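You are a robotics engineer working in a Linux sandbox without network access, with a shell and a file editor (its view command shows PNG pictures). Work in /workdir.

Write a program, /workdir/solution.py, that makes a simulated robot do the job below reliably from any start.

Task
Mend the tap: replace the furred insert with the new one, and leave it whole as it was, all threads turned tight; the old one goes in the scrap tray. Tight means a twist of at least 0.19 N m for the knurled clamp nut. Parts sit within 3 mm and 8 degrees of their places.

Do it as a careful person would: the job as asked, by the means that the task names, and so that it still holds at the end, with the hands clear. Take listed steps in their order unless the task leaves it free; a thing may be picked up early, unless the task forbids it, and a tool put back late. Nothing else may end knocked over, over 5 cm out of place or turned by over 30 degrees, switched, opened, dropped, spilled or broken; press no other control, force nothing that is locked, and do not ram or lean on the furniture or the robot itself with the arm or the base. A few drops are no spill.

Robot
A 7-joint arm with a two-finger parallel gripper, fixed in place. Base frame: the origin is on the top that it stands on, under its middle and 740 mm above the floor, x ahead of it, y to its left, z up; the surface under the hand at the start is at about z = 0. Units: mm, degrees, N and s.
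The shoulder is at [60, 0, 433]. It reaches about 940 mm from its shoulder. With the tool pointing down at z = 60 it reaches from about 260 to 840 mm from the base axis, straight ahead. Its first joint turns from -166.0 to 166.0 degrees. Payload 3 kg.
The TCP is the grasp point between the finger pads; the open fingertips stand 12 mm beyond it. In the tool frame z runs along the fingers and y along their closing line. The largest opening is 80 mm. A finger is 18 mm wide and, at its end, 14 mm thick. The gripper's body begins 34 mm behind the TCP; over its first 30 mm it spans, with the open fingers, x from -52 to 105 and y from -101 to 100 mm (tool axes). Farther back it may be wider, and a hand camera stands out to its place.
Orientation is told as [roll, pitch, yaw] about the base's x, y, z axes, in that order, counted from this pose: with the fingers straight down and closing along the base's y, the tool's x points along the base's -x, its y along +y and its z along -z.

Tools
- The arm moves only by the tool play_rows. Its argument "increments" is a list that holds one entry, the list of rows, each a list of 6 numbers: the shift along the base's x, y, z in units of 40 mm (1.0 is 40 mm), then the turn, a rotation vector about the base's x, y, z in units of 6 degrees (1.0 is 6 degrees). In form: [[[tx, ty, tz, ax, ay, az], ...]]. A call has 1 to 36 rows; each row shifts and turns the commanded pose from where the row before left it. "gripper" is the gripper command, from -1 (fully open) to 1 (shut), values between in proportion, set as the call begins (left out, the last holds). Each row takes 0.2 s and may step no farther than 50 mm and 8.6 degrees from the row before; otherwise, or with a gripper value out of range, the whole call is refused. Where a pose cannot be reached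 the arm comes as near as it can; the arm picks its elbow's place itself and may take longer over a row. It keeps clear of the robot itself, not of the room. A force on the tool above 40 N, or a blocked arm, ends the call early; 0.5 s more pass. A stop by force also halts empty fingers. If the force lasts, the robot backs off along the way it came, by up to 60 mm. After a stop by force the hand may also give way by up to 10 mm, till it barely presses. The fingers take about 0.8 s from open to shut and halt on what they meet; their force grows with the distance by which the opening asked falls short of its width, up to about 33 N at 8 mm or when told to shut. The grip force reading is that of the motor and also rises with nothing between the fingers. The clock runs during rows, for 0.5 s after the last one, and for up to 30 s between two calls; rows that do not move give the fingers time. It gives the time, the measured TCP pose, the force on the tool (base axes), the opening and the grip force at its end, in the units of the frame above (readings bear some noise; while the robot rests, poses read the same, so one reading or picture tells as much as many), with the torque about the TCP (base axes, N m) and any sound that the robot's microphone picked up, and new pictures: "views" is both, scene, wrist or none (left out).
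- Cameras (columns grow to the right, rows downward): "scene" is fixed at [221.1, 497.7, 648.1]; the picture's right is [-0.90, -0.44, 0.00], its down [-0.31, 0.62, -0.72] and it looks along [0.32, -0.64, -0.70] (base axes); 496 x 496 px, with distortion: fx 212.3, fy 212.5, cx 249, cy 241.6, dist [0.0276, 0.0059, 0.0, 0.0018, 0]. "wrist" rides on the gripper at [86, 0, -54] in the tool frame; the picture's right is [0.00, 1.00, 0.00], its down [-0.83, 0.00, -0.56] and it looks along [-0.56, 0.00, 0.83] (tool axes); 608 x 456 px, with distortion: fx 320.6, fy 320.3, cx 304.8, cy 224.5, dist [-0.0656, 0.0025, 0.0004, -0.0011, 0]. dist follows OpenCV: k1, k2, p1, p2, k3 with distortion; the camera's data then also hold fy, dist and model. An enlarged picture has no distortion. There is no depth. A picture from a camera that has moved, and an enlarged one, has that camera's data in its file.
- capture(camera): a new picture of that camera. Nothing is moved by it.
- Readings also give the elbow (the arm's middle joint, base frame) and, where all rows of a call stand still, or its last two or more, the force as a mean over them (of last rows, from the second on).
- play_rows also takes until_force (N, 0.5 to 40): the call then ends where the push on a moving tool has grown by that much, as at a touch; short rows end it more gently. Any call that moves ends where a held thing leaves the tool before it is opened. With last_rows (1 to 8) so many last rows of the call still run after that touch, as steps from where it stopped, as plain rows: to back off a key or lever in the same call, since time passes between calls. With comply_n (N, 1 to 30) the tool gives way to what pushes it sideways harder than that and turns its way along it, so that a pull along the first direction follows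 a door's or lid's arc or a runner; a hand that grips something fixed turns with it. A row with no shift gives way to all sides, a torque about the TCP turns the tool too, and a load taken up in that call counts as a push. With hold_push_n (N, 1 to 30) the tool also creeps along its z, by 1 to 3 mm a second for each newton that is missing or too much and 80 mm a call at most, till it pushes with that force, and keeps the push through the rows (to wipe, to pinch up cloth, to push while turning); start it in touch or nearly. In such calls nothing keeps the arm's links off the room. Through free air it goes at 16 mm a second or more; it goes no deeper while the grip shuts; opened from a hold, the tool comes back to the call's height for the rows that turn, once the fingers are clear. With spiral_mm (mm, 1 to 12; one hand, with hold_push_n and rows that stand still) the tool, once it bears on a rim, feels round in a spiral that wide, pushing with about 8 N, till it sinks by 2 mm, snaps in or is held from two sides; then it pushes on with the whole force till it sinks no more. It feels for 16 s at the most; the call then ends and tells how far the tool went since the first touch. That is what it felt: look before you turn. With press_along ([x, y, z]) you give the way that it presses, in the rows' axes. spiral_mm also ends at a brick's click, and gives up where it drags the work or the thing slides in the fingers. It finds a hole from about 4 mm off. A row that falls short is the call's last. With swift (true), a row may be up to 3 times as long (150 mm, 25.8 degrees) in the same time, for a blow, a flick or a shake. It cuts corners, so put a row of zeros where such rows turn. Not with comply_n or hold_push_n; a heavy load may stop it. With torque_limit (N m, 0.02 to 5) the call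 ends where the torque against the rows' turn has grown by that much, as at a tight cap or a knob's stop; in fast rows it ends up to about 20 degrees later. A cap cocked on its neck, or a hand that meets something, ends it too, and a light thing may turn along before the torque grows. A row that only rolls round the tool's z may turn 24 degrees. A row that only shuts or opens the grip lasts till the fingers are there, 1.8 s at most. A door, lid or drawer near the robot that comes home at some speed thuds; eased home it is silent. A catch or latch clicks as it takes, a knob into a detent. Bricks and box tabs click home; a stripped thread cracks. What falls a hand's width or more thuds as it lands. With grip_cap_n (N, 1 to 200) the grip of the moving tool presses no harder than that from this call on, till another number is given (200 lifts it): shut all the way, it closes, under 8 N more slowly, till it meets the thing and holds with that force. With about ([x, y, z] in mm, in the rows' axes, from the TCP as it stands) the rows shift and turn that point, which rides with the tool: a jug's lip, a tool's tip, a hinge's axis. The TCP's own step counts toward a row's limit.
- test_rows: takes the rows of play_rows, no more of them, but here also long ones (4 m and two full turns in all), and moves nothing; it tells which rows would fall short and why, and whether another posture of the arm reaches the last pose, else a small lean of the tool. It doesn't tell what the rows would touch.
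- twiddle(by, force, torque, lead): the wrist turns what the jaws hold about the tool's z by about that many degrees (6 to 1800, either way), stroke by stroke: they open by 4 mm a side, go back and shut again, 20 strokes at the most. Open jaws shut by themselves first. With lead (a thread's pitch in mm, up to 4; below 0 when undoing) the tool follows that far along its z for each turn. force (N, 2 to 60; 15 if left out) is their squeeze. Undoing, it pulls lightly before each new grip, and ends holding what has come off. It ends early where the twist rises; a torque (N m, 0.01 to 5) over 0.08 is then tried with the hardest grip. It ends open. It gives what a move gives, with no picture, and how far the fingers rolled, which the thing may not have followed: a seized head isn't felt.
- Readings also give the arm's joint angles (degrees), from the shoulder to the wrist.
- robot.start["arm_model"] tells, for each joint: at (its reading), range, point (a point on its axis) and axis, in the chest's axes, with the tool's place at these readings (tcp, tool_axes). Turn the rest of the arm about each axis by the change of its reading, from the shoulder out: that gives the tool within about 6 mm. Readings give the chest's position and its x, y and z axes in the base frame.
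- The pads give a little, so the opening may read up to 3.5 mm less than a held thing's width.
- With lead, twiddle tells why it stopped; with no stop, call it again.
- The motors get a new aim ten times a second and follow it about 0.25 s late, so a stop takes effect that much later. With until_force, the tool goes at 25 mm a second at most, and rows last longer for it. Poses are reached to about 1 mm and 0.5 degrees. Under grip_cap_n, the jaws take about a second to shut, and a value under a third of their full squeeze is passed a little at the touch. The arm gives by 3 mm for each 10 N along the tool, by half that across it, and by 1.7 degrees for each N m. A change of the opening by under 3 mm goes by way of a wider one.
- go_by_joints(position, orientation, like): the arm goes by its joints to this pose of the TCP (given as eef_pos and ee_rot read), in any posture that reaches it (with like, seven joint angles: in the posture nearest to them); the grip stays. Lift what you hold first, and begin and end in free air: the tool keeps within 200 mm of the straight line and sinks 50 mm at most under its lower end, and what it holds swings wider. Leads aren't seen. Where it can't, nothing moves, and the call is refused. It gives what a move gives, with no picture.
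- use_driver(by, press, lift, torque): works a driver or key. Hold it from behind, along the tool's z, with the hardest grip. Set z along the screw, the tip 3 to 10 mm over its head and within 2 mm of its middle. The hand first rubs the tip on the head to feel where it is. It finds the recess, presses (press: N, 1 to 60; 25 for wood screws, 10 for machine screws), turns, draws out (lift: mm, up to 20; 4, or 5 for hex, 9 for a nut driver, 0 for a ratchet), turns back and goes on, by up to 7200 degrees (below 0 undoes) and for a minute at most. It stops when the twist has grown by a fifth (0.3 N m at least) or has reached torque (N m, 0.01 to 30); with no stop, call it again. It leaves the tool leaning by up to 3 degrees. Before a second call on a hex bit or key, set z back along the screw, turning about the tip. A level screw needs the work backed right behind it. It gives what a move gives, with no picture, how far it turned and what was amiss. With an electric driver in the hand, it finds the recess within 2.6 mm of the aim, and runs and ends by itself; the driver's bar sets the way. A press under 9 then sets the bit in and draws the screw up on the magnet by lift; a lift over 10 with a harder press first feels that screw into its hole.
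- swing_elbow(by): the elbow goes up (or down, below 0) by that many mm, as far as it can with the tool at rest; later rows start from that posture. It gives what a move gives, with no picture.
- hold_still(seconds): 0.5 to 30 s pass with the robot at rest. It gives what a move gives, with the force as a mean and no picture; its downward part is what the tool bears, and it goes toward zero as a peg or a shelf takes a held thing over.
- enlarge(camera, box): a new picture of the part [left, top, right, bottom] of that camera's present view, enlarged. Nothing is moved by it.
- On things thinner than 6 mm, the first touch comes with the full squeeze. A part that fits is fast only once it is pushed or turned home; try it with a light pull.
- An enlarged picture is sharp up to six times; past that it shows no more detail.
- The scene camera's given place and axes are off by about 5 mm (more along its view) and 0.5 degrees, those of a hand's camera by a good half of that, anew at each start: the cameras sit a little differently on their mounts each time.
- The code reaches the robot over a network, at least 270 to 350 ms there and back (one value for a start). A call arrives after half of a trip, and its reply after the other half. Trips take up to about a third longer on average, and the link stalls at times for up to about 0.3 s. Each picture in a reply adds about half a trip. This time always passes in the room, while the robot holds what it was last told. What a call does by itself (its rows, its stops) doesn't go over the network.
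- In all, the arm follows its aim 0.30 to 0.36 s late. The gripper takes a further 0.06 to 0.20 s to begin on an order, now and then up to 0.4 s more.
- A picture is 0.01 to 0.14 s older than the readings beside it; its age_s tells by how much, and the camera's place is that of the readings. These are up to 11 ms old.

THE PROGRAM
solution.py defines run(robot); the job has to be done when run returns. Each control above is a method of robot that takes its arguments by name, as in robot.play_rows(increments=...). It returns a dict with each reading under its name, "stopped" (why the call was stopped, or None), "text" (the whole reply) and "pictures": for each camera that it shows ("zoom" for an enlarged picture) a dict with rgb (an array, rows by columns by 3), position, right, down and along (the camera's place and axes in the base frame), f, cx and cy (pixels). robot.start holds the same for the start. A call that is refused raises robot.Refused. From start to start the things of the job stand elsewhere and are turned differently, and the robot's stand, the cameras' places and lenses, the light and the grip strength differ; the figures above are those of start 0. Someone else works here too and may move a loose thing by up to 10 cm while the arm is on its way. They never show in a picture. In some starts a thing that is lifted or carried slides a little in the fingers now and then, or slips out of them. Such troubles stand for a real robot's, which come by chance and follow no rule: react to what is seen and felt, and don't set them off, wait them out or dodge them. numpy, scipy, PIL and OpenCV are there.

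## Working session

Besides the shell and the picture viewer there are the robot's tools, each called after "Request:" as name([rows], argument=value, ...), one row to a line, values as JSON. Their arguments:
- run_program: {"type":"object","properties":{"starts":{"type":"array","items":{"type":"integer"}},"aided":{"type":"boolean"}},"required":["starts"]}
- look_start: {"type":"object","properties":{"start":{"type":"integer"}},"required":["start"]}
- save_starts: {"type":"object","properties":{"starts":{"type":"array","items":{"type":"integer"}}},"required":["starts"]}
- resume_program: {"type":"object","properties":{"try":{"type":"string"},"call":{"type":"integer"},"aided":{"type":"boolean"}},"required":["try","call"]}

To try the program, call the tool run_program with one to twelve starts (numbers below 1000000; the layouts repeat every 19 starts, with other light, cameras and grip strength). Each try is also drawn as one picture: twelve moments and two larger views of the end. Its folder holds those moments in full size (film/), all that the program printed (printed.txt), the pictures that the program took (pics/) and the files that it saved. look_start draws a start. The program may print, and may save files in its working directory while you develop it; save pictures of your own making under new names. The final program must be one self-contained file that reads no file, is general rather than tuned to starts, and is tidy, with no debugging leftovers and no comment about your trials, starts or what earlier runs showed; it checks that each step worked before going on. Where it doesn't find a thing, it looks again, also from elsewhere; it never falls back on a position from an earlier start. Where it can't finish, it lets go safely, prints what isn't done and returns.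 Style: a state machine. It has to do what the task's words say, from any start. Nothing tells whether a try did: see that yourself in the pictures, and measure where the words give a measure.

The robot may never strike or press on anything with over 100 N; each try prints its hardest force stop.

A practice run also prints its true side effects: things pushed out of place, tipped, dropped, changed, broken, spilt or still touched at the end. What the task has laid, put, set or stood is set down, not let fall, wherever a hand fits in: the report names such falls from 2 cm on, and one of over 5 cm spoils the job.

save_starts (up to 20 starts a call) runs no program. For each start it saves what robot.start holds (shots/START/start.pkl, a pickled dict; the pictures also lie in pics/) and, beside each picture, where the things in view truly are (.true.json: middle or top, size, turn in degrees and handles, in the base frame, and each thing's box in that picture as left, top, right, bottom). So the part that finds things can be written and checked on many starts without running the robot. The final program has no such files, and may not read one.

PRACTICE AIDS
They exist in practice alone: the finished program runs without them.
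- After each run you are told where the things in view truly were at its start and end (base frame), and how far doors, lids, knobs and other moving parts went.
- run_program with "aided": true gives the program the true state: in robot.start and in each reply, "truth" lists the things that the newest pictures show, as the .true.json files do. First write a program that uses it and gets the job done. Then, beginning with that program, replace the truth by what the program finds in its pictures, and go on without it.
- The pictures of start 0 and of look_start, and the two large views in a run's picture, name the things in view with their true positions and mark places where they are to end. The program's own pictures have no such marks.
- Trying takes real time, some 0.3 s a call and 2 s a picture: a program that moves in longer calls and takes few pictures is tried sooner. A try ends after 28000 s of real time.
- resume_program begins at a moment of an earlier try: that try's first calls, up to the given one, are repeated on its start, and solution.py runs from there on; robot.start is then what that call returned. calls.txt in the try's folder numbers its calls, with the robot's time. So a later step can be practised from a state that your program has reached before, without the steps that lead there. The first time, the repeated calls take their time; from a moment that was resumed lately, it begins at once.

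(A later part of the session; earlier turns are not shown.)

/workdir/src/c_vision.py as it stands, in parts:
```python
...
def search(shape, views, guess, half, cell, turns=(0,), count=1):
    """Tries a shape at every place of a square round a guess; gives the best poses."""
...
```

```bash
cd /workdir && for s in 49 55 46; do echo "#### $s"; grep -n -B12 -A8 'Slipped' runs/024_start$s/log.txt | cut -c1-330; done
```

```text
#### 49
218-170    pic 031_look_cartridgez
219-    locate cartridge guess (162.1 335.8 0.0 y30.3 t0.0) -> (162.2 335.8 0.0 y30.3 t0.0) [0.89] TRUE [162.0, 336.0, 36.0] y29.0 t0
220-== grasp cartridge tries 0
221-    grasp pose (162.2 335.8 46.5 y120.3 t0.0) twist 47 room 25
222-172  n4 {'gripper': -0.24} t 369.5 p [164.1, 335.6, 89.1] e [ 1.9 -0.2  0.6] r [-0.2, 0.0, 120.3] F [-0.3, -0.6, 0.4] Mz 0.0 w 49.9 f 0.1 j7 -110.8  
223-173  n5  t 371.6 p [162.9, 335.4, 73.2] e [ 0.7 -0.4 -0.3] r [-0.1, 0.0, 120.3] F [0.2, -1.1, 0.3] Mz 0.03 w 49.9 f 0.1 j7 -113.6  
224-174  n8 {'until_f': 10} t 374.2 p [163.4, 336.5, 45.9] e [ 1.   0.8 -0.6] r [-0.1, 0.0, 120.3] F [-0.3, 1.0, 0.3] Mz 0.01 w 49.9 f 0.0 j7 -117.5  
225-175  n1 {'gripper': 1.0} t 375.9 p [163.2, 336.6, 45.9] e [ 0.8  0.9 -0.6] r [-0.1, 0.0, 120.3] F [0.1, -0.6, 0.4] Mz -0.01 w 23.3 f 33.1 j7 -117.4  
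226-== lift cartridge tries 0
227-176  n6 {'until_f': 15} t 378.1 p [163.6, 335.2, 71.9] e [ 1.2 -0.5  0.4] r [-0.1, 0.0, 120.3] F [-0.2, -0.5, -0.2] Mz 0.0 w 23.3 f 33.0 j7 -114.0  
228-== fit cartridge tries 0
229-177  n10  t 380.7 p [157.4, 376.1, 178.7] e [ 14.7 -89.4   0.8] r [0.1, 0.1, 125.4] F [-0.4, 0.6, 0.2] Mz -0.01 w 0.0 f 24.8 j7 -87.9 STOP stopped in row 8: the held thing left the tool; th ['heard: thud']
230:!! Slipped the cartridge slipped from the fingers
231-== after_slip cartridge tries 1
232-178  n3  t 382.3 p [157.5, 375.9, 178.7] e [ 0.1 -0.2  0. ] r [0.1, 0.1, 125.3] F [0.0, -0.6, 0.2] Mz -0.02 w 0.0 f 25.6 j7 -87.8  
233-179  n1 {'gripper': -0.24} t 383.9 p [157.5, 375.9, 178.6] e [ 0.1 -0.2 -0.1] r [0.1, 0.1, 125.3] F [-0.3, 0.4, -0.5] Mz 0.02 w 49.9 f 0.1 j7 -87.8  
234-180  n11 {'until_f': 15} t 387.2 p [157.6, 375.3, 228.3] e [ 0.2 -0.8 -0.4] r [0.2, 0.1, 125.3] F [0.2, 0.7, 0.0] Mz -0.01 w 49.9 f 0.0 j7 -80.4  
235-== search cartridge tries 1
236-181  n6  t 389.5 p [158.1, 375.3, 349.7] e [ 0.6 -0.5 -0.3] r [0.1, 0.1, 125.3] F [-1.3, -0.5, -0.2] Mz 0.02 w 49.9 f 0.0 j7 -78.6  
237-182  n8  t 392.1 p [157.7, 375.5, 349.3] e [ 0.2 -0.3 -0.7] r [0.0, 0.2, -104.7] F [0.8, -0.5, 0.9] Mz 0.01 w 49.9 f 0.0 j7 -194.0  
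238-183    pic 032_search_cartridge
#### 55
217-169    pic 031_look_cartridgez
218-    locate cartridge guess (249.6 -281.1 0.0 y120.1 t0.0) -> (249.5 -281.4 0.0 y120.1 t0.0) [0.89] TRUE [249.0, -282.0, 36.0] y120.0 t0
219-== grasp cartridge tries 0
220-    grasp pose (249.5 -281.4 46.5 y-14.9 t0.0) twist 41 room 35
221-171  n4 {'gripper': -0.24} t 352.7 p [248.9, -281.8, 87.8] e [-0.6 -0.4 -0.7] r [0.0, 0.1, -15.2] F [0.4, 0.1, 0.4] Mz 0.02 w 49.7 f 0.1 j7 -104.4  
222-172  n5  t 354.7 p [250.0, -281.2, 72.1] e [ 0.5  0.2 -1.4] r [0.0, 0.1, -15.2] F [-0.1, 0.0, 0.7] Mz 0.02 w 49.7 f 0.1 j7 -109.5  
223-173  n8 {'until_f': 10} t 357.2 p [249.6, -281.2, 46.4] e [-0.1  0.2 -0.1] r [0.0, 0.1, -15.2] F [0.4, 0.4, 0.2] Mz 0.01 w 49.7 f 0.0 j7 -117.6  
224-174  n1 {'gripper': 1.0} t 358.8 p [249.5, -281.1, 46.4] e [-0.2  0.3 -0.1] r [0.0, 0.1, -15.2] F [0.7, 0.1, 1.3] Mz 0.02 w 23.9 f 37.1 j7 -117.5  
225-== lift cartridge tries 0
226-175  n6 {'until_f': 15} t 360.9 p [249.2, -281.1, 70.3] e [-0.5  0.3 -1.2] r [0.0, 0.1, -15.2] F [0.5, -0.2, -1.3] Mz 0.0 w 23.9 f 37.1 j7 -110.5  
227-== fit cartridge tries 0
228-176  n13  t 363.4 p [279.7, -301.3, 179.2] e [-174.1  121.     0.8] r [0.0, 0.1, -12.0] F [-0.2, 0.3, -0.6] Mz 0.0 w 0.0 f 28.9 j7 -63.7 STOP stopped in row 8: the held thing left the tool; th 
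229:!! Slipped the cartridge slipped from the fingers
230-== after_slip cartridge tries 1
231-177  n3  t 364.9 p [279.1, -301.5, 179.4] e [-0.6 -0.2  0.2] r [0.1, 0.1, -12.1] F [-0.6, -0.5, -0.4] Mz 0.0 w 0.0 f 28.9 j7 -63.6  
232-178  n1 {'gripper': -0.24} t 366.7 p [279.1, -301.5, 179.3] e [-0.6 -0.2  0.1] r [0.1, 0.1, -12.1] F [0.6, 0.0, 0.6] Mz 0.0 w 49.9 f 0.0 j7 -63.7  
233-179  n11 {'until_f': 15} t 369.8 p [279.7, -302.0, 228.7] e [ 0.  -0.7 -0.5] r [0.0, 0.2, -12.1] F [-0.3, -0.4, 0.4] Mz -0.02 w 49.9 f 0.1 j7 -25.6  
234-== search cartridge tries 1
235-180  n6  t 372.1 p [278.9, -302.3, 349.3] e [-0.9 -1.  -0.7] r [0.1, 0.1, -12.1] F [0.7, 0.1, 0.3] Mz -0.01 w 49.9 f 0.1 j7 -17.6  
236-181  n8  t 374.6 p [278.9, -301.5, 349.2] e [-0.9 -0.2 -0.8] r [0.1, -0.1, -144.3] F [-1.4, -0.6, 0.2] Mz 0.0 w 49.9 f 0.0 j7 100.4  
237-182    pic 032_search_cartridge
--
244-    grasp pose (256.2 -261.0 46.5 y-11.7 t0.0) twist 41 room 39
245-190  n29 {'gripper': -1.0} t 392.9 p [254.6, -262.4, 110.7] e [-1.6 -1.4 -0.8] r [-0.1, 0.0, -11.7] F [-0.7, 0.3, 0.4] Mz 0.02 w 80.1 f 0.0 j7 -99.5  
246-191    pic 036_search_cartridgez
247-    locate cartridge guess (256.2 -261.0 0.0 y123.3 t0.0) -> (256.5 -261.1 0.0 y123.3 t0.0) [0.83] TRUE [256.0, -262.0, 36.0] y116.0 t0
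248-== grasp cartridge tries 1
249-    grasp pose (256.5 -261.1 46.5 y-11.7 t0.0) twist 41 room 39
250-193  n4 {'gripper': -0.24} t 396.3 p [255.6, -262.3, 87.9] e [-0.9 -1.2 -0.6] r [-0.1, 0.0, -11.7] F [0.1, -0.6, 0.1] Mz 0.01 w 50.2 f 0.0 j7 -108.7  
251-194  n5  t 398.2 p [256.1, -261.3, 72.1] e [-0.4 -0.2 -1.4] r [-0.1, 0.0, -11.8] F [0.2, -0.9, -0.9] Mz -0.01 w 50.2 f 0.1 j7 -114.6  
252-195  n8 {'until_f': 10} t 400.8 p [255.9, -260.4, 46.2] e [-0.5  0.8 -0.3] r [-0.1, 0.1, -11.7] F [1.0, -0.1, 0.4] Mz -0.02 w 50.2 f 0.1 j7 -122.6  
253-196  n1 {'gripper': 1.0} t 402.3 p [256.0, -260.4, 46.2] e [-0.4  0.8 -0.3] r [-0.1, 0.0, -11.8] F [-0.2, 0.9, 0.0] Mz 0.0 w 23.5 f 37.1 j7 -122.5  
254-== lift cartridge tries 1
255-197  n7 {'until_f': 15} t 404.7 p [255.9, -262.2, 72.0] e [-0.5 -1.   0.5] r [-0.1, 0.0, -11.8] F [-1.1, 0.8, -0.7] Mz 0.0 w 13.3 f 37.3 j7 -114.8  
256:!! Slipped the cartridge slipped from the fingers
257-== after_slip cartridge tries 2
258-198  n3  t 406.2 p [255.9, -262.1, 72.2] e [-0.5 -0.9  0.7] r [-0.1, 0.0, -11.8] F [0.2, -0.8, 0.1] Mz 0.0 w 13.3 f 37.3 j7 -114.7  
259-199  n21 {'until_f': 4} t 407.9 p [255.8, -261.8, 65.6] e [-0.6 -0.6 51.6] r [-0.1, 0.0, -11.8] F [-0.6, -0.1, 0.3] Mz 0.0 w 13.3 f 36.6 j7 -117.0 STOP stopped in row 5: the force on the tool changed by 
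260-200  n1 {'gripper': -0.24} t 409.7 p [255.8, -261.8, 65.5] e [-0.6 -0.6 -0.1] r [-0.1, 0.0, -11.8] F [0.4, 0.4, 0.2] Mz -0.03 w 49.0 f 0.0 j7 -117.0  
261-201  n11 {'until_f': 15} t 412.8 p [255.5, -261.9, 114.6] e [-0.9 -0.7 -1. ] r [-0.1, 0.0, -11.7] F [0.4, -0.4, 0.8] Mz 0.08 w 49.0 f 0.0 j7 -97.2  
262-== search cartridge tries 2
263-202  n11  t 417.4 p [255.9, -261.6, 349.4] e [-0.6  0.8 -0.6] r [0.1, 0.0, -11.8] F [-0.3, -1.1, 0.2] Mz -0.04 w 49.0 f 0.1 j7 -81.3  
264-203  n8  t 419.9 p [256.0, -262.5, 349.3] e [-0.5 -0.1 -0.7] r [0.2, -0.1, -143.5] F [-0.9, -0.2, 0.0] Mz 0.03 w 49.0 f 0.1 j7 39.8  
#### 46
123-99  n13  t 218.9 p [277.6, 620.0, 152.1] e [-0.5 -0.1 -0.1] r [-0.2, 0.1, 0.2] F [-0.5, -0.3, -0.8] Mz 0.0 w 62.6 f 0.1 j7 38.4  
124-100  n3  t 220.5 p [277.3, 620.7, 151.3] e [-0.6  0.6  0.1] r [-0.2, 0.2, 0.5] F [0.0, -0.2, -0.1] Mz 0.0 w 62.6 f 0.1 j7 38.2  
125-101  n1 {'gripper': 1.0} t 222.6 p [277.4, 620.1, 151.4] e [-0.3 -0.2  0.2] r [-0.3, 0.2, 0.4] F [-0.5, -0.1, -0.8] Mz 0.0 w 47.9 f 42.9 j7 38.2  
126-102  n13  t 226.2 p [278.0, 620.4, 152.6] e [0.3 0.1 0.2] r [-0.2, 0.0, -119.3] F [-2.8, -1.1, 1.4] Mz -0.06 w 47.9 f 42.7 j7 -182.8  
127-103  n1 {'gripper': -0.57} t 227.6 p [278.9, 620.4, 152.3] e [ 1.2  0.1 -0.1] r [-0.2, 0.0, -119.2] F [-0.5, -0.2, -0.6] Mz -0.03 w 62.7 f 0.1 j7 -182.9  
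128-104  n13  t 231.2 p [278.2, 620.2, 152.8] e [ 0.5 -0.1  0.4] r [0.1, 0.2, 0.5] F [0.2, 0.2, -1.3] Mz 0.0 w 62.7 f 0.1 j7 37.7  
129-105  n3  t 232.8 p [279.1, 619.4, 151.4] e [ 1.2 -0.7  0.2] r [0.1, 0.3, 0.8] F [0.5, 0.0, 0.7] Mz 0.01 w 62.7 f 0.1 j7 37.3  
130-106  n1 {'gripper': 1.0} t 234.9 p [278.8, 620.0, 151.3] e [0.5 0.1 0. ] r [0.2, 0.2, 0.8] F [-0.1, 5.3, 0.5] Mz -0.01 w 47.5 f 42.5 j7 37.3  
131-107  n13  t 238.5 p [277.3, 619.6, 152.2] e [-1.  -0.3 -0.3] r [0.2, -0.2, -119.5] F [-0.1, -2.0, 0.0] Mz -0.02 w 47.5 f 42.8 j7 -182.4  
132-108  n7 {'until_f': 10} t 241.0 p [277.9, 619.2, 164.3] e [-0.4 -0.7 -0.2] r [0.1, 0.0, -119.7] F [-1.2, 0.3, -1.8] Mz -0.01 w 47.5 f 42.6 j7 -181.9  
133-== lift clamp nut tries 0
134-109  n19 {'until_f': 15} t 243.8 p [277.6, 620.0, 197.9] e [ -0.7   0.1 -51.6] r [0.1, -0.1, -119.3] F [0.3, 0.2, -0.2] Mz 0.0 w 0.0 f 29.4 j7 -181.0 STOP stopped in row 10: the held thing left the tool; t 
135:!! Slipped the clamp nut slipped from the fingers
136-== after_slip clamp nut tries 1
137-110  n3  t 245.5 p [277.6, 620.0, 197.8] e [ 0.   0.  -0.1] r [0.1, -0.1, -119.3] F [-0.2, 0.6, 0.1] Mz -0.02 w 0.0 f 29.2 j7 -181.0  
138-111  n1 {'gripper': -0.84} t 247.5 p [277.6, 620.0, 197.8] e [ 0.   0.  -0.1] r [0.1, -0.1, -119.3] F [0.3, 0.5, 0.2] Mz 0.02 w 73.3 f 0.0 j7 -181.0  
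139-112  n11 {'until_f': 15} t 250.8 p [277.0, 619.2, 246.8] e [-0.6 -0.8 -1.1] r [0.1, -0.1, -119.3] F [1.0, -0.4, 0.7] Mz 0.0 w 73.3 f 0.1 j7 -179.2  
140-== search clamp nut tries 1
141-    grasp pose (277.9 620.1 150.5 y119.9 t0.0) twist 49 room 200
142-114  n20 {'gripper': -1.0} t 256.3 p [277.7, 620.5, 215.5] e [-0.2  0.4  0. ] r [0.1, -0.2, 120.0] F [-0.9, 0.0, 0.2] Mz 0.02 w 79.3 f 0.0 j7 -70.8  
143-115    pic 022_search_nutz
```

```bash
cd /workdir && grep -h 'locate_held cartridge' runs/02[0-4]*/log.txt runs/01*/log.txt 2>/dev/null | cut -c1-200 | tail -30; echo; grep -l -E 'left the tool|Slipped' runs/*/log.txt runs/*/printed.txt 2>/dev/null; echo; grep -h 'locate_held' runs/024*/log.txt | python3 -c "
import sys,re,collections
d=collections.defaultdict(list)
for l in sys.stdin:
    m=re.search(r'locate_held (.*?) guess \((\S+) (\S+) (\S+) y(\S+) t(\S+)\) -> \((\S+) (\S+) (\S+) y(\S+) t(\S+)\)',l)
    if m: d[m[1]].append('%.1f/%.0f'%(float(m[9])-float(m[4]),float(m[11])))
    else: print(l[:150])
for k,v in d.items(): print(k,' '.join(v))
"
```

```text
    locate_held cartridge guess (426.0 253.8 133.0 y45.7 t0.2) -> (426.0 253.6 132.8 y49.3 t0.2) [0.92, 0.95, 0.97, 0.97, 1.0] TRUE [426.0, 254.0, 169.0] y43.0 t0
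    locate_held cartridge guess (569.7 -78.0 131.2 y179.9 t0.2) -> (569.5 -77.8 131.1 y174.2 t0.2) [0.89, 0.93, 0.94, 0.84, 0.33] TRUE [570.0, -78.0, 167.0] y177.0 t0
    locate_held cartridge guess (354.3 324.2 132.4 y44.6 t0.2) -> (354.4 324.3 132.8 y47.7 t0.2) [0.92, 0.95, 0.0, 0.0, 0.0] TRUE [355.0, 324.0, 169.0] y44.0 t0
    locate_held cartridge guess (420.3 -457.2 132.4 y134.5 t0.1) -> (420.3 -456.4 132.6 y134.5 t0.1) [0.81, 0.89] TRUE [420.0, -457.0, 169.0] y135.0 t0
    locate_held cartridge guess (142.5 535.8 130.8 y45.0 t0.2) -> (141.7 536.1 130.4 y45.0 t0.2) [0.94, 0.89] TRUE [142.0, 536.0, 167.0] y46.0 t0
    locate_held cartridge guess (456.9 -423.2 131.6 y135.0 t0.2) -> (456.9 -422.8 131.7 y135.0 t0.2) [0.87, 0.89] TRUE [457.0, -423.0, 168.0] y135.0 t0
    locate_held cartridge guess (279.2 621.6 134.2 y-90.0 t0.1) -> (279.0 622.1 133.6 y-90.0 t0.1) [0.92, 0.92] TRUE [279.0, 622.0, 170.0] y-89.0 t0
    locate_held cartridge guess (284.7 393.9 128.4 y45.1 t0.3) -> (284.8 393.9 128.6 y45.1 t0.3) [0.84, 0.92] TRUE [285.0, 394.0, 164.0] y44.0 t0
    locate_held cartridge guess (634.2 171.8 131.1 y-134.8 t0.2) -> (634.1 171.6 131.6 y-134.8 t0.2) [0.96, 0.95] TRUE [634.0, 172.0, 167.0] y-134.0 t0
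    locate_held cartridge guess (569.7 -78.3 132.0 y179.5 t0.1) -> (569.6 -77.5 132.1 y179.5 t0.1) [0.92, 0.92] TRUE [570.0, -78.0, 168.0] y180.0 t0
    locate_held cartridge guess (71.3 -621.0 131.4 y89.8 t0.3) -> (71.2 -620.5 131.4 y89.8 t0.3) [0.92, 0.93] TRUE [71.0, -621.0, 167.0] y90.0 t0
    locate_held cartridge guess (452.6 -421.5 130.9 y134.8 t0.2) -> (453.1 -420.7 130.0 y134.8 t0.2) [0.85, 0.92] TRUE [453.0, -421.0, 167.0] y134.0 t0

runs/024_start46/log.txt
runs/024_start49/log.txt
runs/024_start55/log.txt
runs/010_start2/printed.txt

new insert -0.1/0 0.1/0 0.2/0 0.2/0 0.6/0 0.2/0 0.0/0 0.1/0 -0.1/0 -0.4/0
cartridge 0.2/0 -0.4/0 0.1/0 -0.6/0 0.2/0 0.5/0 0.1/0 0.0/0 -0.9/0
clamp nut -0.2/0 -3.0/0 0.9/0 0.9/0 -0.2/1 0.2/0 -2.7/0 0.7/0 0.1/0 0.6/0 -2.6/0 -0.2/0
shroud 0.0/0 0.0/0 -0.4/0 0.7/0 0.8/0 0.8/0 -0.2/0 -3.1/0
heat stop ring -0.1/0 -0.1/0 0.0/0 0.8/0 0.0/0 0.3/0 -0.2/0 -0.1/0
lever -0.6/0 -0.4/0 -0.4/0 -0.6/0 -0.6/0 0.7/1 -0.9/0 -0.8/0
```

```bash
cd /workdir && grep -n -B6 -A4 -E 'left the tool|Slipped' runs/010_start2/printed.txt | cut -c1-300; grep -h -E 'locate_held (shroud|clamp nut)' runs/024*/log.txt | cut -c1-170; sed -n 238,300p runs/024_start49/log.txt | cut -c1-220
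```

```text
1-grip t 314.7 p [568.9, -77.0, 162.5] r [0.8, 0.2, 173.7] F [-0.1, -0.1, 0.2] M [0.03, -0.03, 0.0] w 23.5 ff 44.8 j7 -157.8  ['mean force: [0.04, 0.07, 0.04]']
2:by t 317.6 p [570.6, -77.2, 216.6] r [0.9, 0.6, 173.7] F [0.4, -0.4, 0.3] M [0.0, 0.0, -0.02] w 0.0 ff 34.3 j7 -163.8 STOP ['stopped in row 11: the held thing left the tool; the commanded pose is now the measured one']
3-   T new insert [335.0, 77.0, 14.0] [35.0, 35.0, 28.0] -111.0 0 [0.0, 28.0]
4-   T tap cartridge [570.0, -78.0, 146.0] [35.0, 35.0, 72.0] -180.0 0 [110.0, 182.0]
5-   T pressure ring [569.0, -79.0, 138.0] [38.0, 38.0, 8.0] 180.0 0 [134.0, 142.0]
6-   T tap shroud [680.0, 170.0, 33.0] [56.0, 56.0, 66.0] 180.0 0 [0.0, 66.0]
    locate_held clamp nut guess (419.0 -457.1 198.7 y69.6 t0.2) -> (418.4 -457.7 198.5 y69.6 t0.2) [0.85, 0.85] TRUE [419.0, -458.0, 227.0] y-49.0 t0
    locate_held shroud guess (418.7 -457.5 197.3 y135.1 t0.4) -> (418.9 -456.6 197.3 y135.1 t0.4) [0.94, 0.92] TRUE [419.0, -458.0, 230.0] y135.0 t0
    locate_held clamp nut guess (142.7 536.3 198.2 y-65.1 t0.1) -> (142.8 536.4 195.2 y-65.1 t0.1) [0.91, 0.87] TRUE [143.0, 536.0, 223.0] y180.0 t0
    locate_held shroud guess (142.2 536.3 197.5 y45.7 t0.0) -> (142.8 536.1 197.5 y45.7 t0.0) [0.89, 0.9] TRUE [142.0, 536.0, 231.0] y46.0 t0
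    locate_held clamp nut guess (455.3 -422.3 198.0 y119.8 t0.4) -> (455.7 -423.3 198.9 y119.8 t0.4) [0.89, 0.88] TRUE [456.0, -423.0, 226.0] y0.0 t0
    locate_held clamp nut guess (452.7 -423.6 198.6 y120.1 t0.1) -> (453.8 -425.0 199.5 y120.1 t0.1) [0.75, 0.87] TRUE [453.0, -423.0, 226.0] y0.0 t2
    locate_held clamp nut guess (455.1 -424.0 198.5 y119.7 t0.8) -> (455.0 -425.1 198.3 y119.7 t0.8) [0.64, 0.71] TRUE [454.0, -423.0, 225.0] y0.0 t4
    locate_held clamp nut guess (275.0 619.1 196.3 y14.6 t0.0) -> (275.4 619.9 196.5 y14.6 t0.0) [0.83, 0.83] TRUE [275.0, 619.0, 224.0] y135.0 t0
    locate_held clamp nut guess (278.1 620.1 197.8 y15.1 t0.0) -> (278.5 620.4 195.1 y15.1 t0.0) [0.87, 0.85] TRUE [278.0, 620.0, 223.0] y139.0 t0
    locate_held shroud guess (278.2 621.7 199.2 y-89.8 t0.1) -> (278.6 622.0 198.8 y-89.8 t0.1) [0.96, 0.96] TRUE [278.0, 622.0, 232.0] y-90.0 t0
    locate_held clamp nut guess (285.3 393.5 196.1 y5.1 t0.3) -> (286.2 394.3 196.8 y5.1 t0.3) [0.87, 0.86] TRUE [286.0, 394.0, 225.0] y-116.0 t0
    locate_held shroud guess (284.1 394.3 196.1 y45.7 t0.2) -> (284.2 393.9 196.8 y45.7 t0.2) [0.9, 0.9] TRUE [284.0, 395.0, 229.0] y45.0 t0
    locate_held clamp nut guess (635.3 171.8 197.1 y154.7 t0.2) -> (635.3 171.8 197.2 y154.7 t0.2) [0.87, 0.87] TRUE [635.0, 172.0, 225.0] y32.0 t0
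    locate_held shroud guess (633.7 171.4 198.0 y-134.3 t0.2) -> (633.5 171.4 198.8 y-134.3 t0.2) [0.93, 0.93] TRUE [634.0, 171.0, 232.0] y-134.0 t0
    locate_held clamp nut guess (570.1 -78.1 198.1 y129.5 t0.1) -> (570.3 -78.5 198.7 y129.5 t0.1) [0.84, 0.84] TRUE [570.0, -78.0, 226.0] y11.0 t0
    locate_held shroud guess (568.9 -78.9 197.4 y-179.9 t0.2) -> (568.6 -79.7 198.2 y-179.9 t0.2) [0.91, 0.91] TRUE [569.0, -79.0, 230.0] y-180.0 t0
    locate_held clamp nut guess (71.1 -619.5 199.0 y49.7 t0.1) -> (71.1 -618.9 196.4 y49.7 t0.1) [0.89, 0.88] TRUE [72.0, -618.0, 225.0] y-65.0 t0
    locate_held shroud guess (71.7 -619.8 197.1 y90.5 t0.2) -> (71.9 -619.8 196.9 y90.5 t0.2) [0.95, 0.95] TRUE [72.0, -620.0, 230.0] y85.0 t0
    locate_held clamp nut guess (453.8 -421.9 198.4 y75.0 t0.3) -> (452.9 -421.7 198.2 y75.0 t0.3) [0.87, 0.87] TRUE [453.0, -422.0, 226.0] y-43.0 t0
    locate_held shroud guess (453.2 -424.4 199.4 y135.2 t0.2) -> (453.3 -423.5 196.3 y135.2 t0.2) [0.93, 0.93] TRUE [454.0, -424.0, 230.0] y124.0 t0
183    pic 032_search_cartridge
184  n7  t 395.1 p [157.9, 375.5, 350.6] e [ 0.4 -0.3  0.6] r [0.1, 0.1, 165.1] F [-0.3, 0.3, -0.2] Mz 0.0 w 49.9 f 0.1 j7 -113.0  
185    pic 033_search_cartridge
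186  n7  t 398.2 p [157.4, 375.3, 349.3] e [-0.1 -0.5 -0.7] r [0.0, 0.0, 75.0] F [0.0, -0.1, 0.2] Mz 0.0 w 49.9 f 0.1 j7 -28.4  
187    pic 034_search_cartridge
188  n7  t 401.2 p [157.3, 375.3, 349.3] e [-0.2 -0.5 -0.7] r [0.0, -0.2, -14.8] F [-0.4, 0.2, -0.2] Mz 0.01 w 49.9 f 0.1 j7 61.2  
189    pic 035_search_cartridge
    grasp pose (337.8 703.2 46.5 y140.4 t0.0) twist 72 room 3
191  n31 {'gripper': -1.0} t 410.4 p [338.2, 702.5, 110.8] e [ 0.4 -0.7 -0.7] r [0.1, -0.1, 140.1] F [-0.1, 0.0, 0.5] Mz -0.02 w 79.6 f 0.1 j7 -50.9  
192    pic 036_search_cartridgez
    locate cartridge guess (337.8 703.2 0.0 y35.4 t0.0) -> None [0.41] TRUE [124.0, 265.0, 18.0] y-40.0 t90
    grasp pose (282.6 398.8 46.5 y110.4 t0.0) twist 50 room 6
194  n10 {'gripper': -1.0} t 414.8 p [282.7, 398.5, 111.8] e [ 0.1 -0.3  0.3] r [0.1, -0.3, 110.2] F [0.3, 0.2, -0.1] Mz -0.02 w 79.6 f 0.1 j7 -2.5  
195    pic 037_search_cartridgez
    locate cartridge guess (282.6 398.8 0.0 y35.4 t0.0) -> None [0.24, 0.04] TRUE [124.0, 265.0, 18.0] y-40.0 t90
    grasp pose (132.9 396.6 46.5 y95.4 t0.0) twist 16 room -7
197  n6 {'gripper': -1.0} t 418.5 p [131.7, 396.4, 109.3] e [-1.2 -0.2 -2.2] r [0.2, 0.0, 95.0] F [-0.6, 0.6, -0.8] Mz 0.06 w 79.6 f 0.0 j7 37.3  
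198    pic 038_search_cartridgez
    locate cartridge guess (132.9 396.6 0.0 y35.4 t0.0) -> None [0.19, 0.09] TRUE [124.0, 265.0, 18.0] y-40.0 t90
199  n16  t 423.8 p [283.6, 464.5, 349.4] e [ 1.  -0.9 -0.6] r [0.1, -0.1, 80.0] F [0.5, -0.5, 0.1] Mz -0.01 w 79.6 f 0.1 j7 9.4  
200  n7  t 426.2 p [282.7, 465.2, 349.0] e [ 0.1 -0.2 -1. ] r [0.1, -0.1, -26.3] F [0.1, -1.0, 0.2] Mz 0.01 w 79.6 f 0.0 j7 94.0  
201    pic 039_search_cartridge
202  n7  t 429.3 p [282.2, 465.4, 349.9] e [-0.4 -0.  -0.1] r [0.0, -0.1, 64.4] F [-1.0, 0.4, 0.4] Mz -0.01 w 79.6 f 0.1 j7 21.5  
203    pic 040_search_cartridge
204  n7  t 432.3 p [282.3, 465.2, 349.7] e [-0.3 -0.2 -0.3] r [0.0, -0.2, 154.3] F [-0.3, 0.6, 0.6] Mz -0.02 w 79.6 f 0.0 j7 -54.9  
205    pic 041_search_cartridge
206  n7  t 435.4 p [282.5, 465.6, 349.3] e [-0.1  0.2 -0.7] r [-0.1, 0.2, -115.6] F [-0.4, -0.7, 0.1] Mz -0.02 w 79.6 f 0.0 j7 -138.2  
207    pic 042_search_cartridge
    grasp pose (283.6 397.5 46.5 y110.4 t0.0) twist 50 room 6
209  n29 {'gripper': -1.0} t 444.2 p [283.6, 397.5, 111.0] e [ 0.   0.  -0.5] r [-0.1, 0.1, 110.2] F [0.6, -0.5, 1.0] Mz 0.02 w 79.6 f 0.0 j7 0.2  
210    pic 043_search_cartridgez
    locate cartridge guess (283.6 397.5 0.0 y35.4 t0.0) -> None [0.23, 0.07] TRUE [124.0, 265.0, 18.0] y-40.0 t90
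    grasp pose (339.0 704.1 46.5 y140.4 t0.0) twist 72 room 4
212  n11 {'gripper': -1.0} t 449.1 p [340.2, 704.8, 109.9] e [ 1.2  0.7 -1.6] r [0.2, -0.1, 140.1] F [-0.6, 0.4, 0.2] Mz 0.01 w 79.6 f 0.1 j7 -50.7  
213    pic 044_search_cartridgez
    locate cartridge guess (339.0 704.1 0.0 y35.4 t0.0) -> None [0.36, 0.22] TRUE [124.0, 265.0, 18.0] y-40.0 t90
    grasp pose (149.9 295.5 46.5 y125.4 t0.0) twist 52 room 25
215  n14 {'gripper': -1.0} t 454.3 p [150.6, 293.5, 110.9] e [ 0.7 -2.  -0.6] r [0.1, 0.0, 125.2] F [-0.2, 0.3, -0.3] Mz 0.0 w 79.6 f 0.0 j7 11.9  
216    pic 045_search_cartridgez
    locate cartridge guess (149.9 295.5 0.0 y35.4 t0.0) -> None [0.12, 0.09] TRUE [124.0, 265.0, 18.0] y-40.0 t90
217  n19  t 462.8 p [73.0, 585.3, 347.6] e [ 0.4 -1.4 -2.4] r [0.1, 0.3, 140.8] F [0.1, -0.1, 0.7] Mz -0.01 w 79.6 f 0.1 j7 -46.6  
218  n8  t 465.4 p [72.5, 586.4, 348.9] e [-0.1 -0.3 -1.1] r [0.1, 0.2, -91.4] F [-0.3, -0.6, 0.0] Mz 0.0 w 79.6 f 0.0 j7 -171.0  
219    pic 046_search_cartridge
220  n7  t 468.4 p [72.4, 586.5, 349.3] e [-0.2 -0.2 -0.7] r [0.1, 0.0, 178.4] F [0.8, -0.4, -0.4] Mz -0.02 w 79.6 f 0.1 j7 -83.4  
221    pic 047_search_cartridge
222  n7  t 471.5 p [72.9, 586.9, 349.4] e [ 0.3  0.2 -0.6] r [0.1, -0.1, 88.4] F [0.2, 0.1, 0.5] Mz -0.02 w 79.6 f 0.0 j7 4.6  
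223    pic 048_search_cartridge
224  n7  t 474.5 p [73.2, 586.3, 349.5] e [ 0.6 -0.4 -0.5] r [0.1, -0.2, -2.0] F [0.1, -0.4, 0.7] Mz 0.02 w 79.6 f 0.1 j7 93.8  
225    pic 049_search_cartridge
    grasp pose (337.3 705.2 46.5 y140.4 t0.0) twist 72 room 4
227  n31 {'gripper': -1.0} t 483.7 p [337.2, 704.1, 109.8] e [-0.1 -1.1 -1.7] r [0.3, 0.1, 140.3] F [0.0, 0.0, 0.4] Mz 0.0 w 79.6 f 0.1 j7 -61.7  
228    pic 050_search_cartridgez
    locate cartridge guess (337.3 705.2 0.0 y35.4 t0.0) -> None [0.39, 0.16] TRUE [124.0, 265.0, 18.0] y-40.0 t90
    grasp pose (137.8 482.3 46.5 y125.4 t0.0) twist 45 room -29
230  n14 {'gripper': -1.0} t 489.2 p [137.2, 482.5, 111.9] e [-0.6  0.2  0.4] r [0.0, -0.1, 125.0] F [0.9, -0.2, 0.6] Mz 0.02 w 79.6 f 0.1 j7 -23.5  
231    pic 051_search_cartridgez
    locate cartridge guess (137.8 482.3 0.0 y35.4 t0.0) -> None [0.16, 0.15] TRUE [124.0, 265.0, 18.0] y-40.0 t90
    grasp pose (319.7 697.2 46.5 y140.4 t0.0) twist 71 room 4
233  n14 {'gripper': -1.0} t 494.7 p [319.5, 697.1, 110.2] e [-0.2 -0.1 -1.3] r [0.0, -0.1, 140.2] F [-0.5, 0.9, 0.2] Mz 0.01 w 79.6 f 0.1 j7 -59.4  
234    pic 052_search_cartridgez
    locate cartridge guess (319.7 697.2 0.0 y35.4 t0.0) -> None [0.16, 0.19] TRUE [124.0, 265.0, 18.0] y-40.0 t90
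235  n22  t 501.1 p [72.4, 344.3, 349.3] e [-0.2  0.1 -0.7] r [0.0, 0.3, 158.4] F [0.0, 0.1, 0.3] Mz 0.01 w 79.6 f 0.1 j7 -87.3  
236  n7  t 503.5 p [71.7, 343.8, 350.0] e [-0.9 -0.4  0. ] r [0.1, 0.2, -92.3] F [0.6, 0.2, -0.1] Mz -0.03 w 79.6 f 0.0 j7 -184.0  
```

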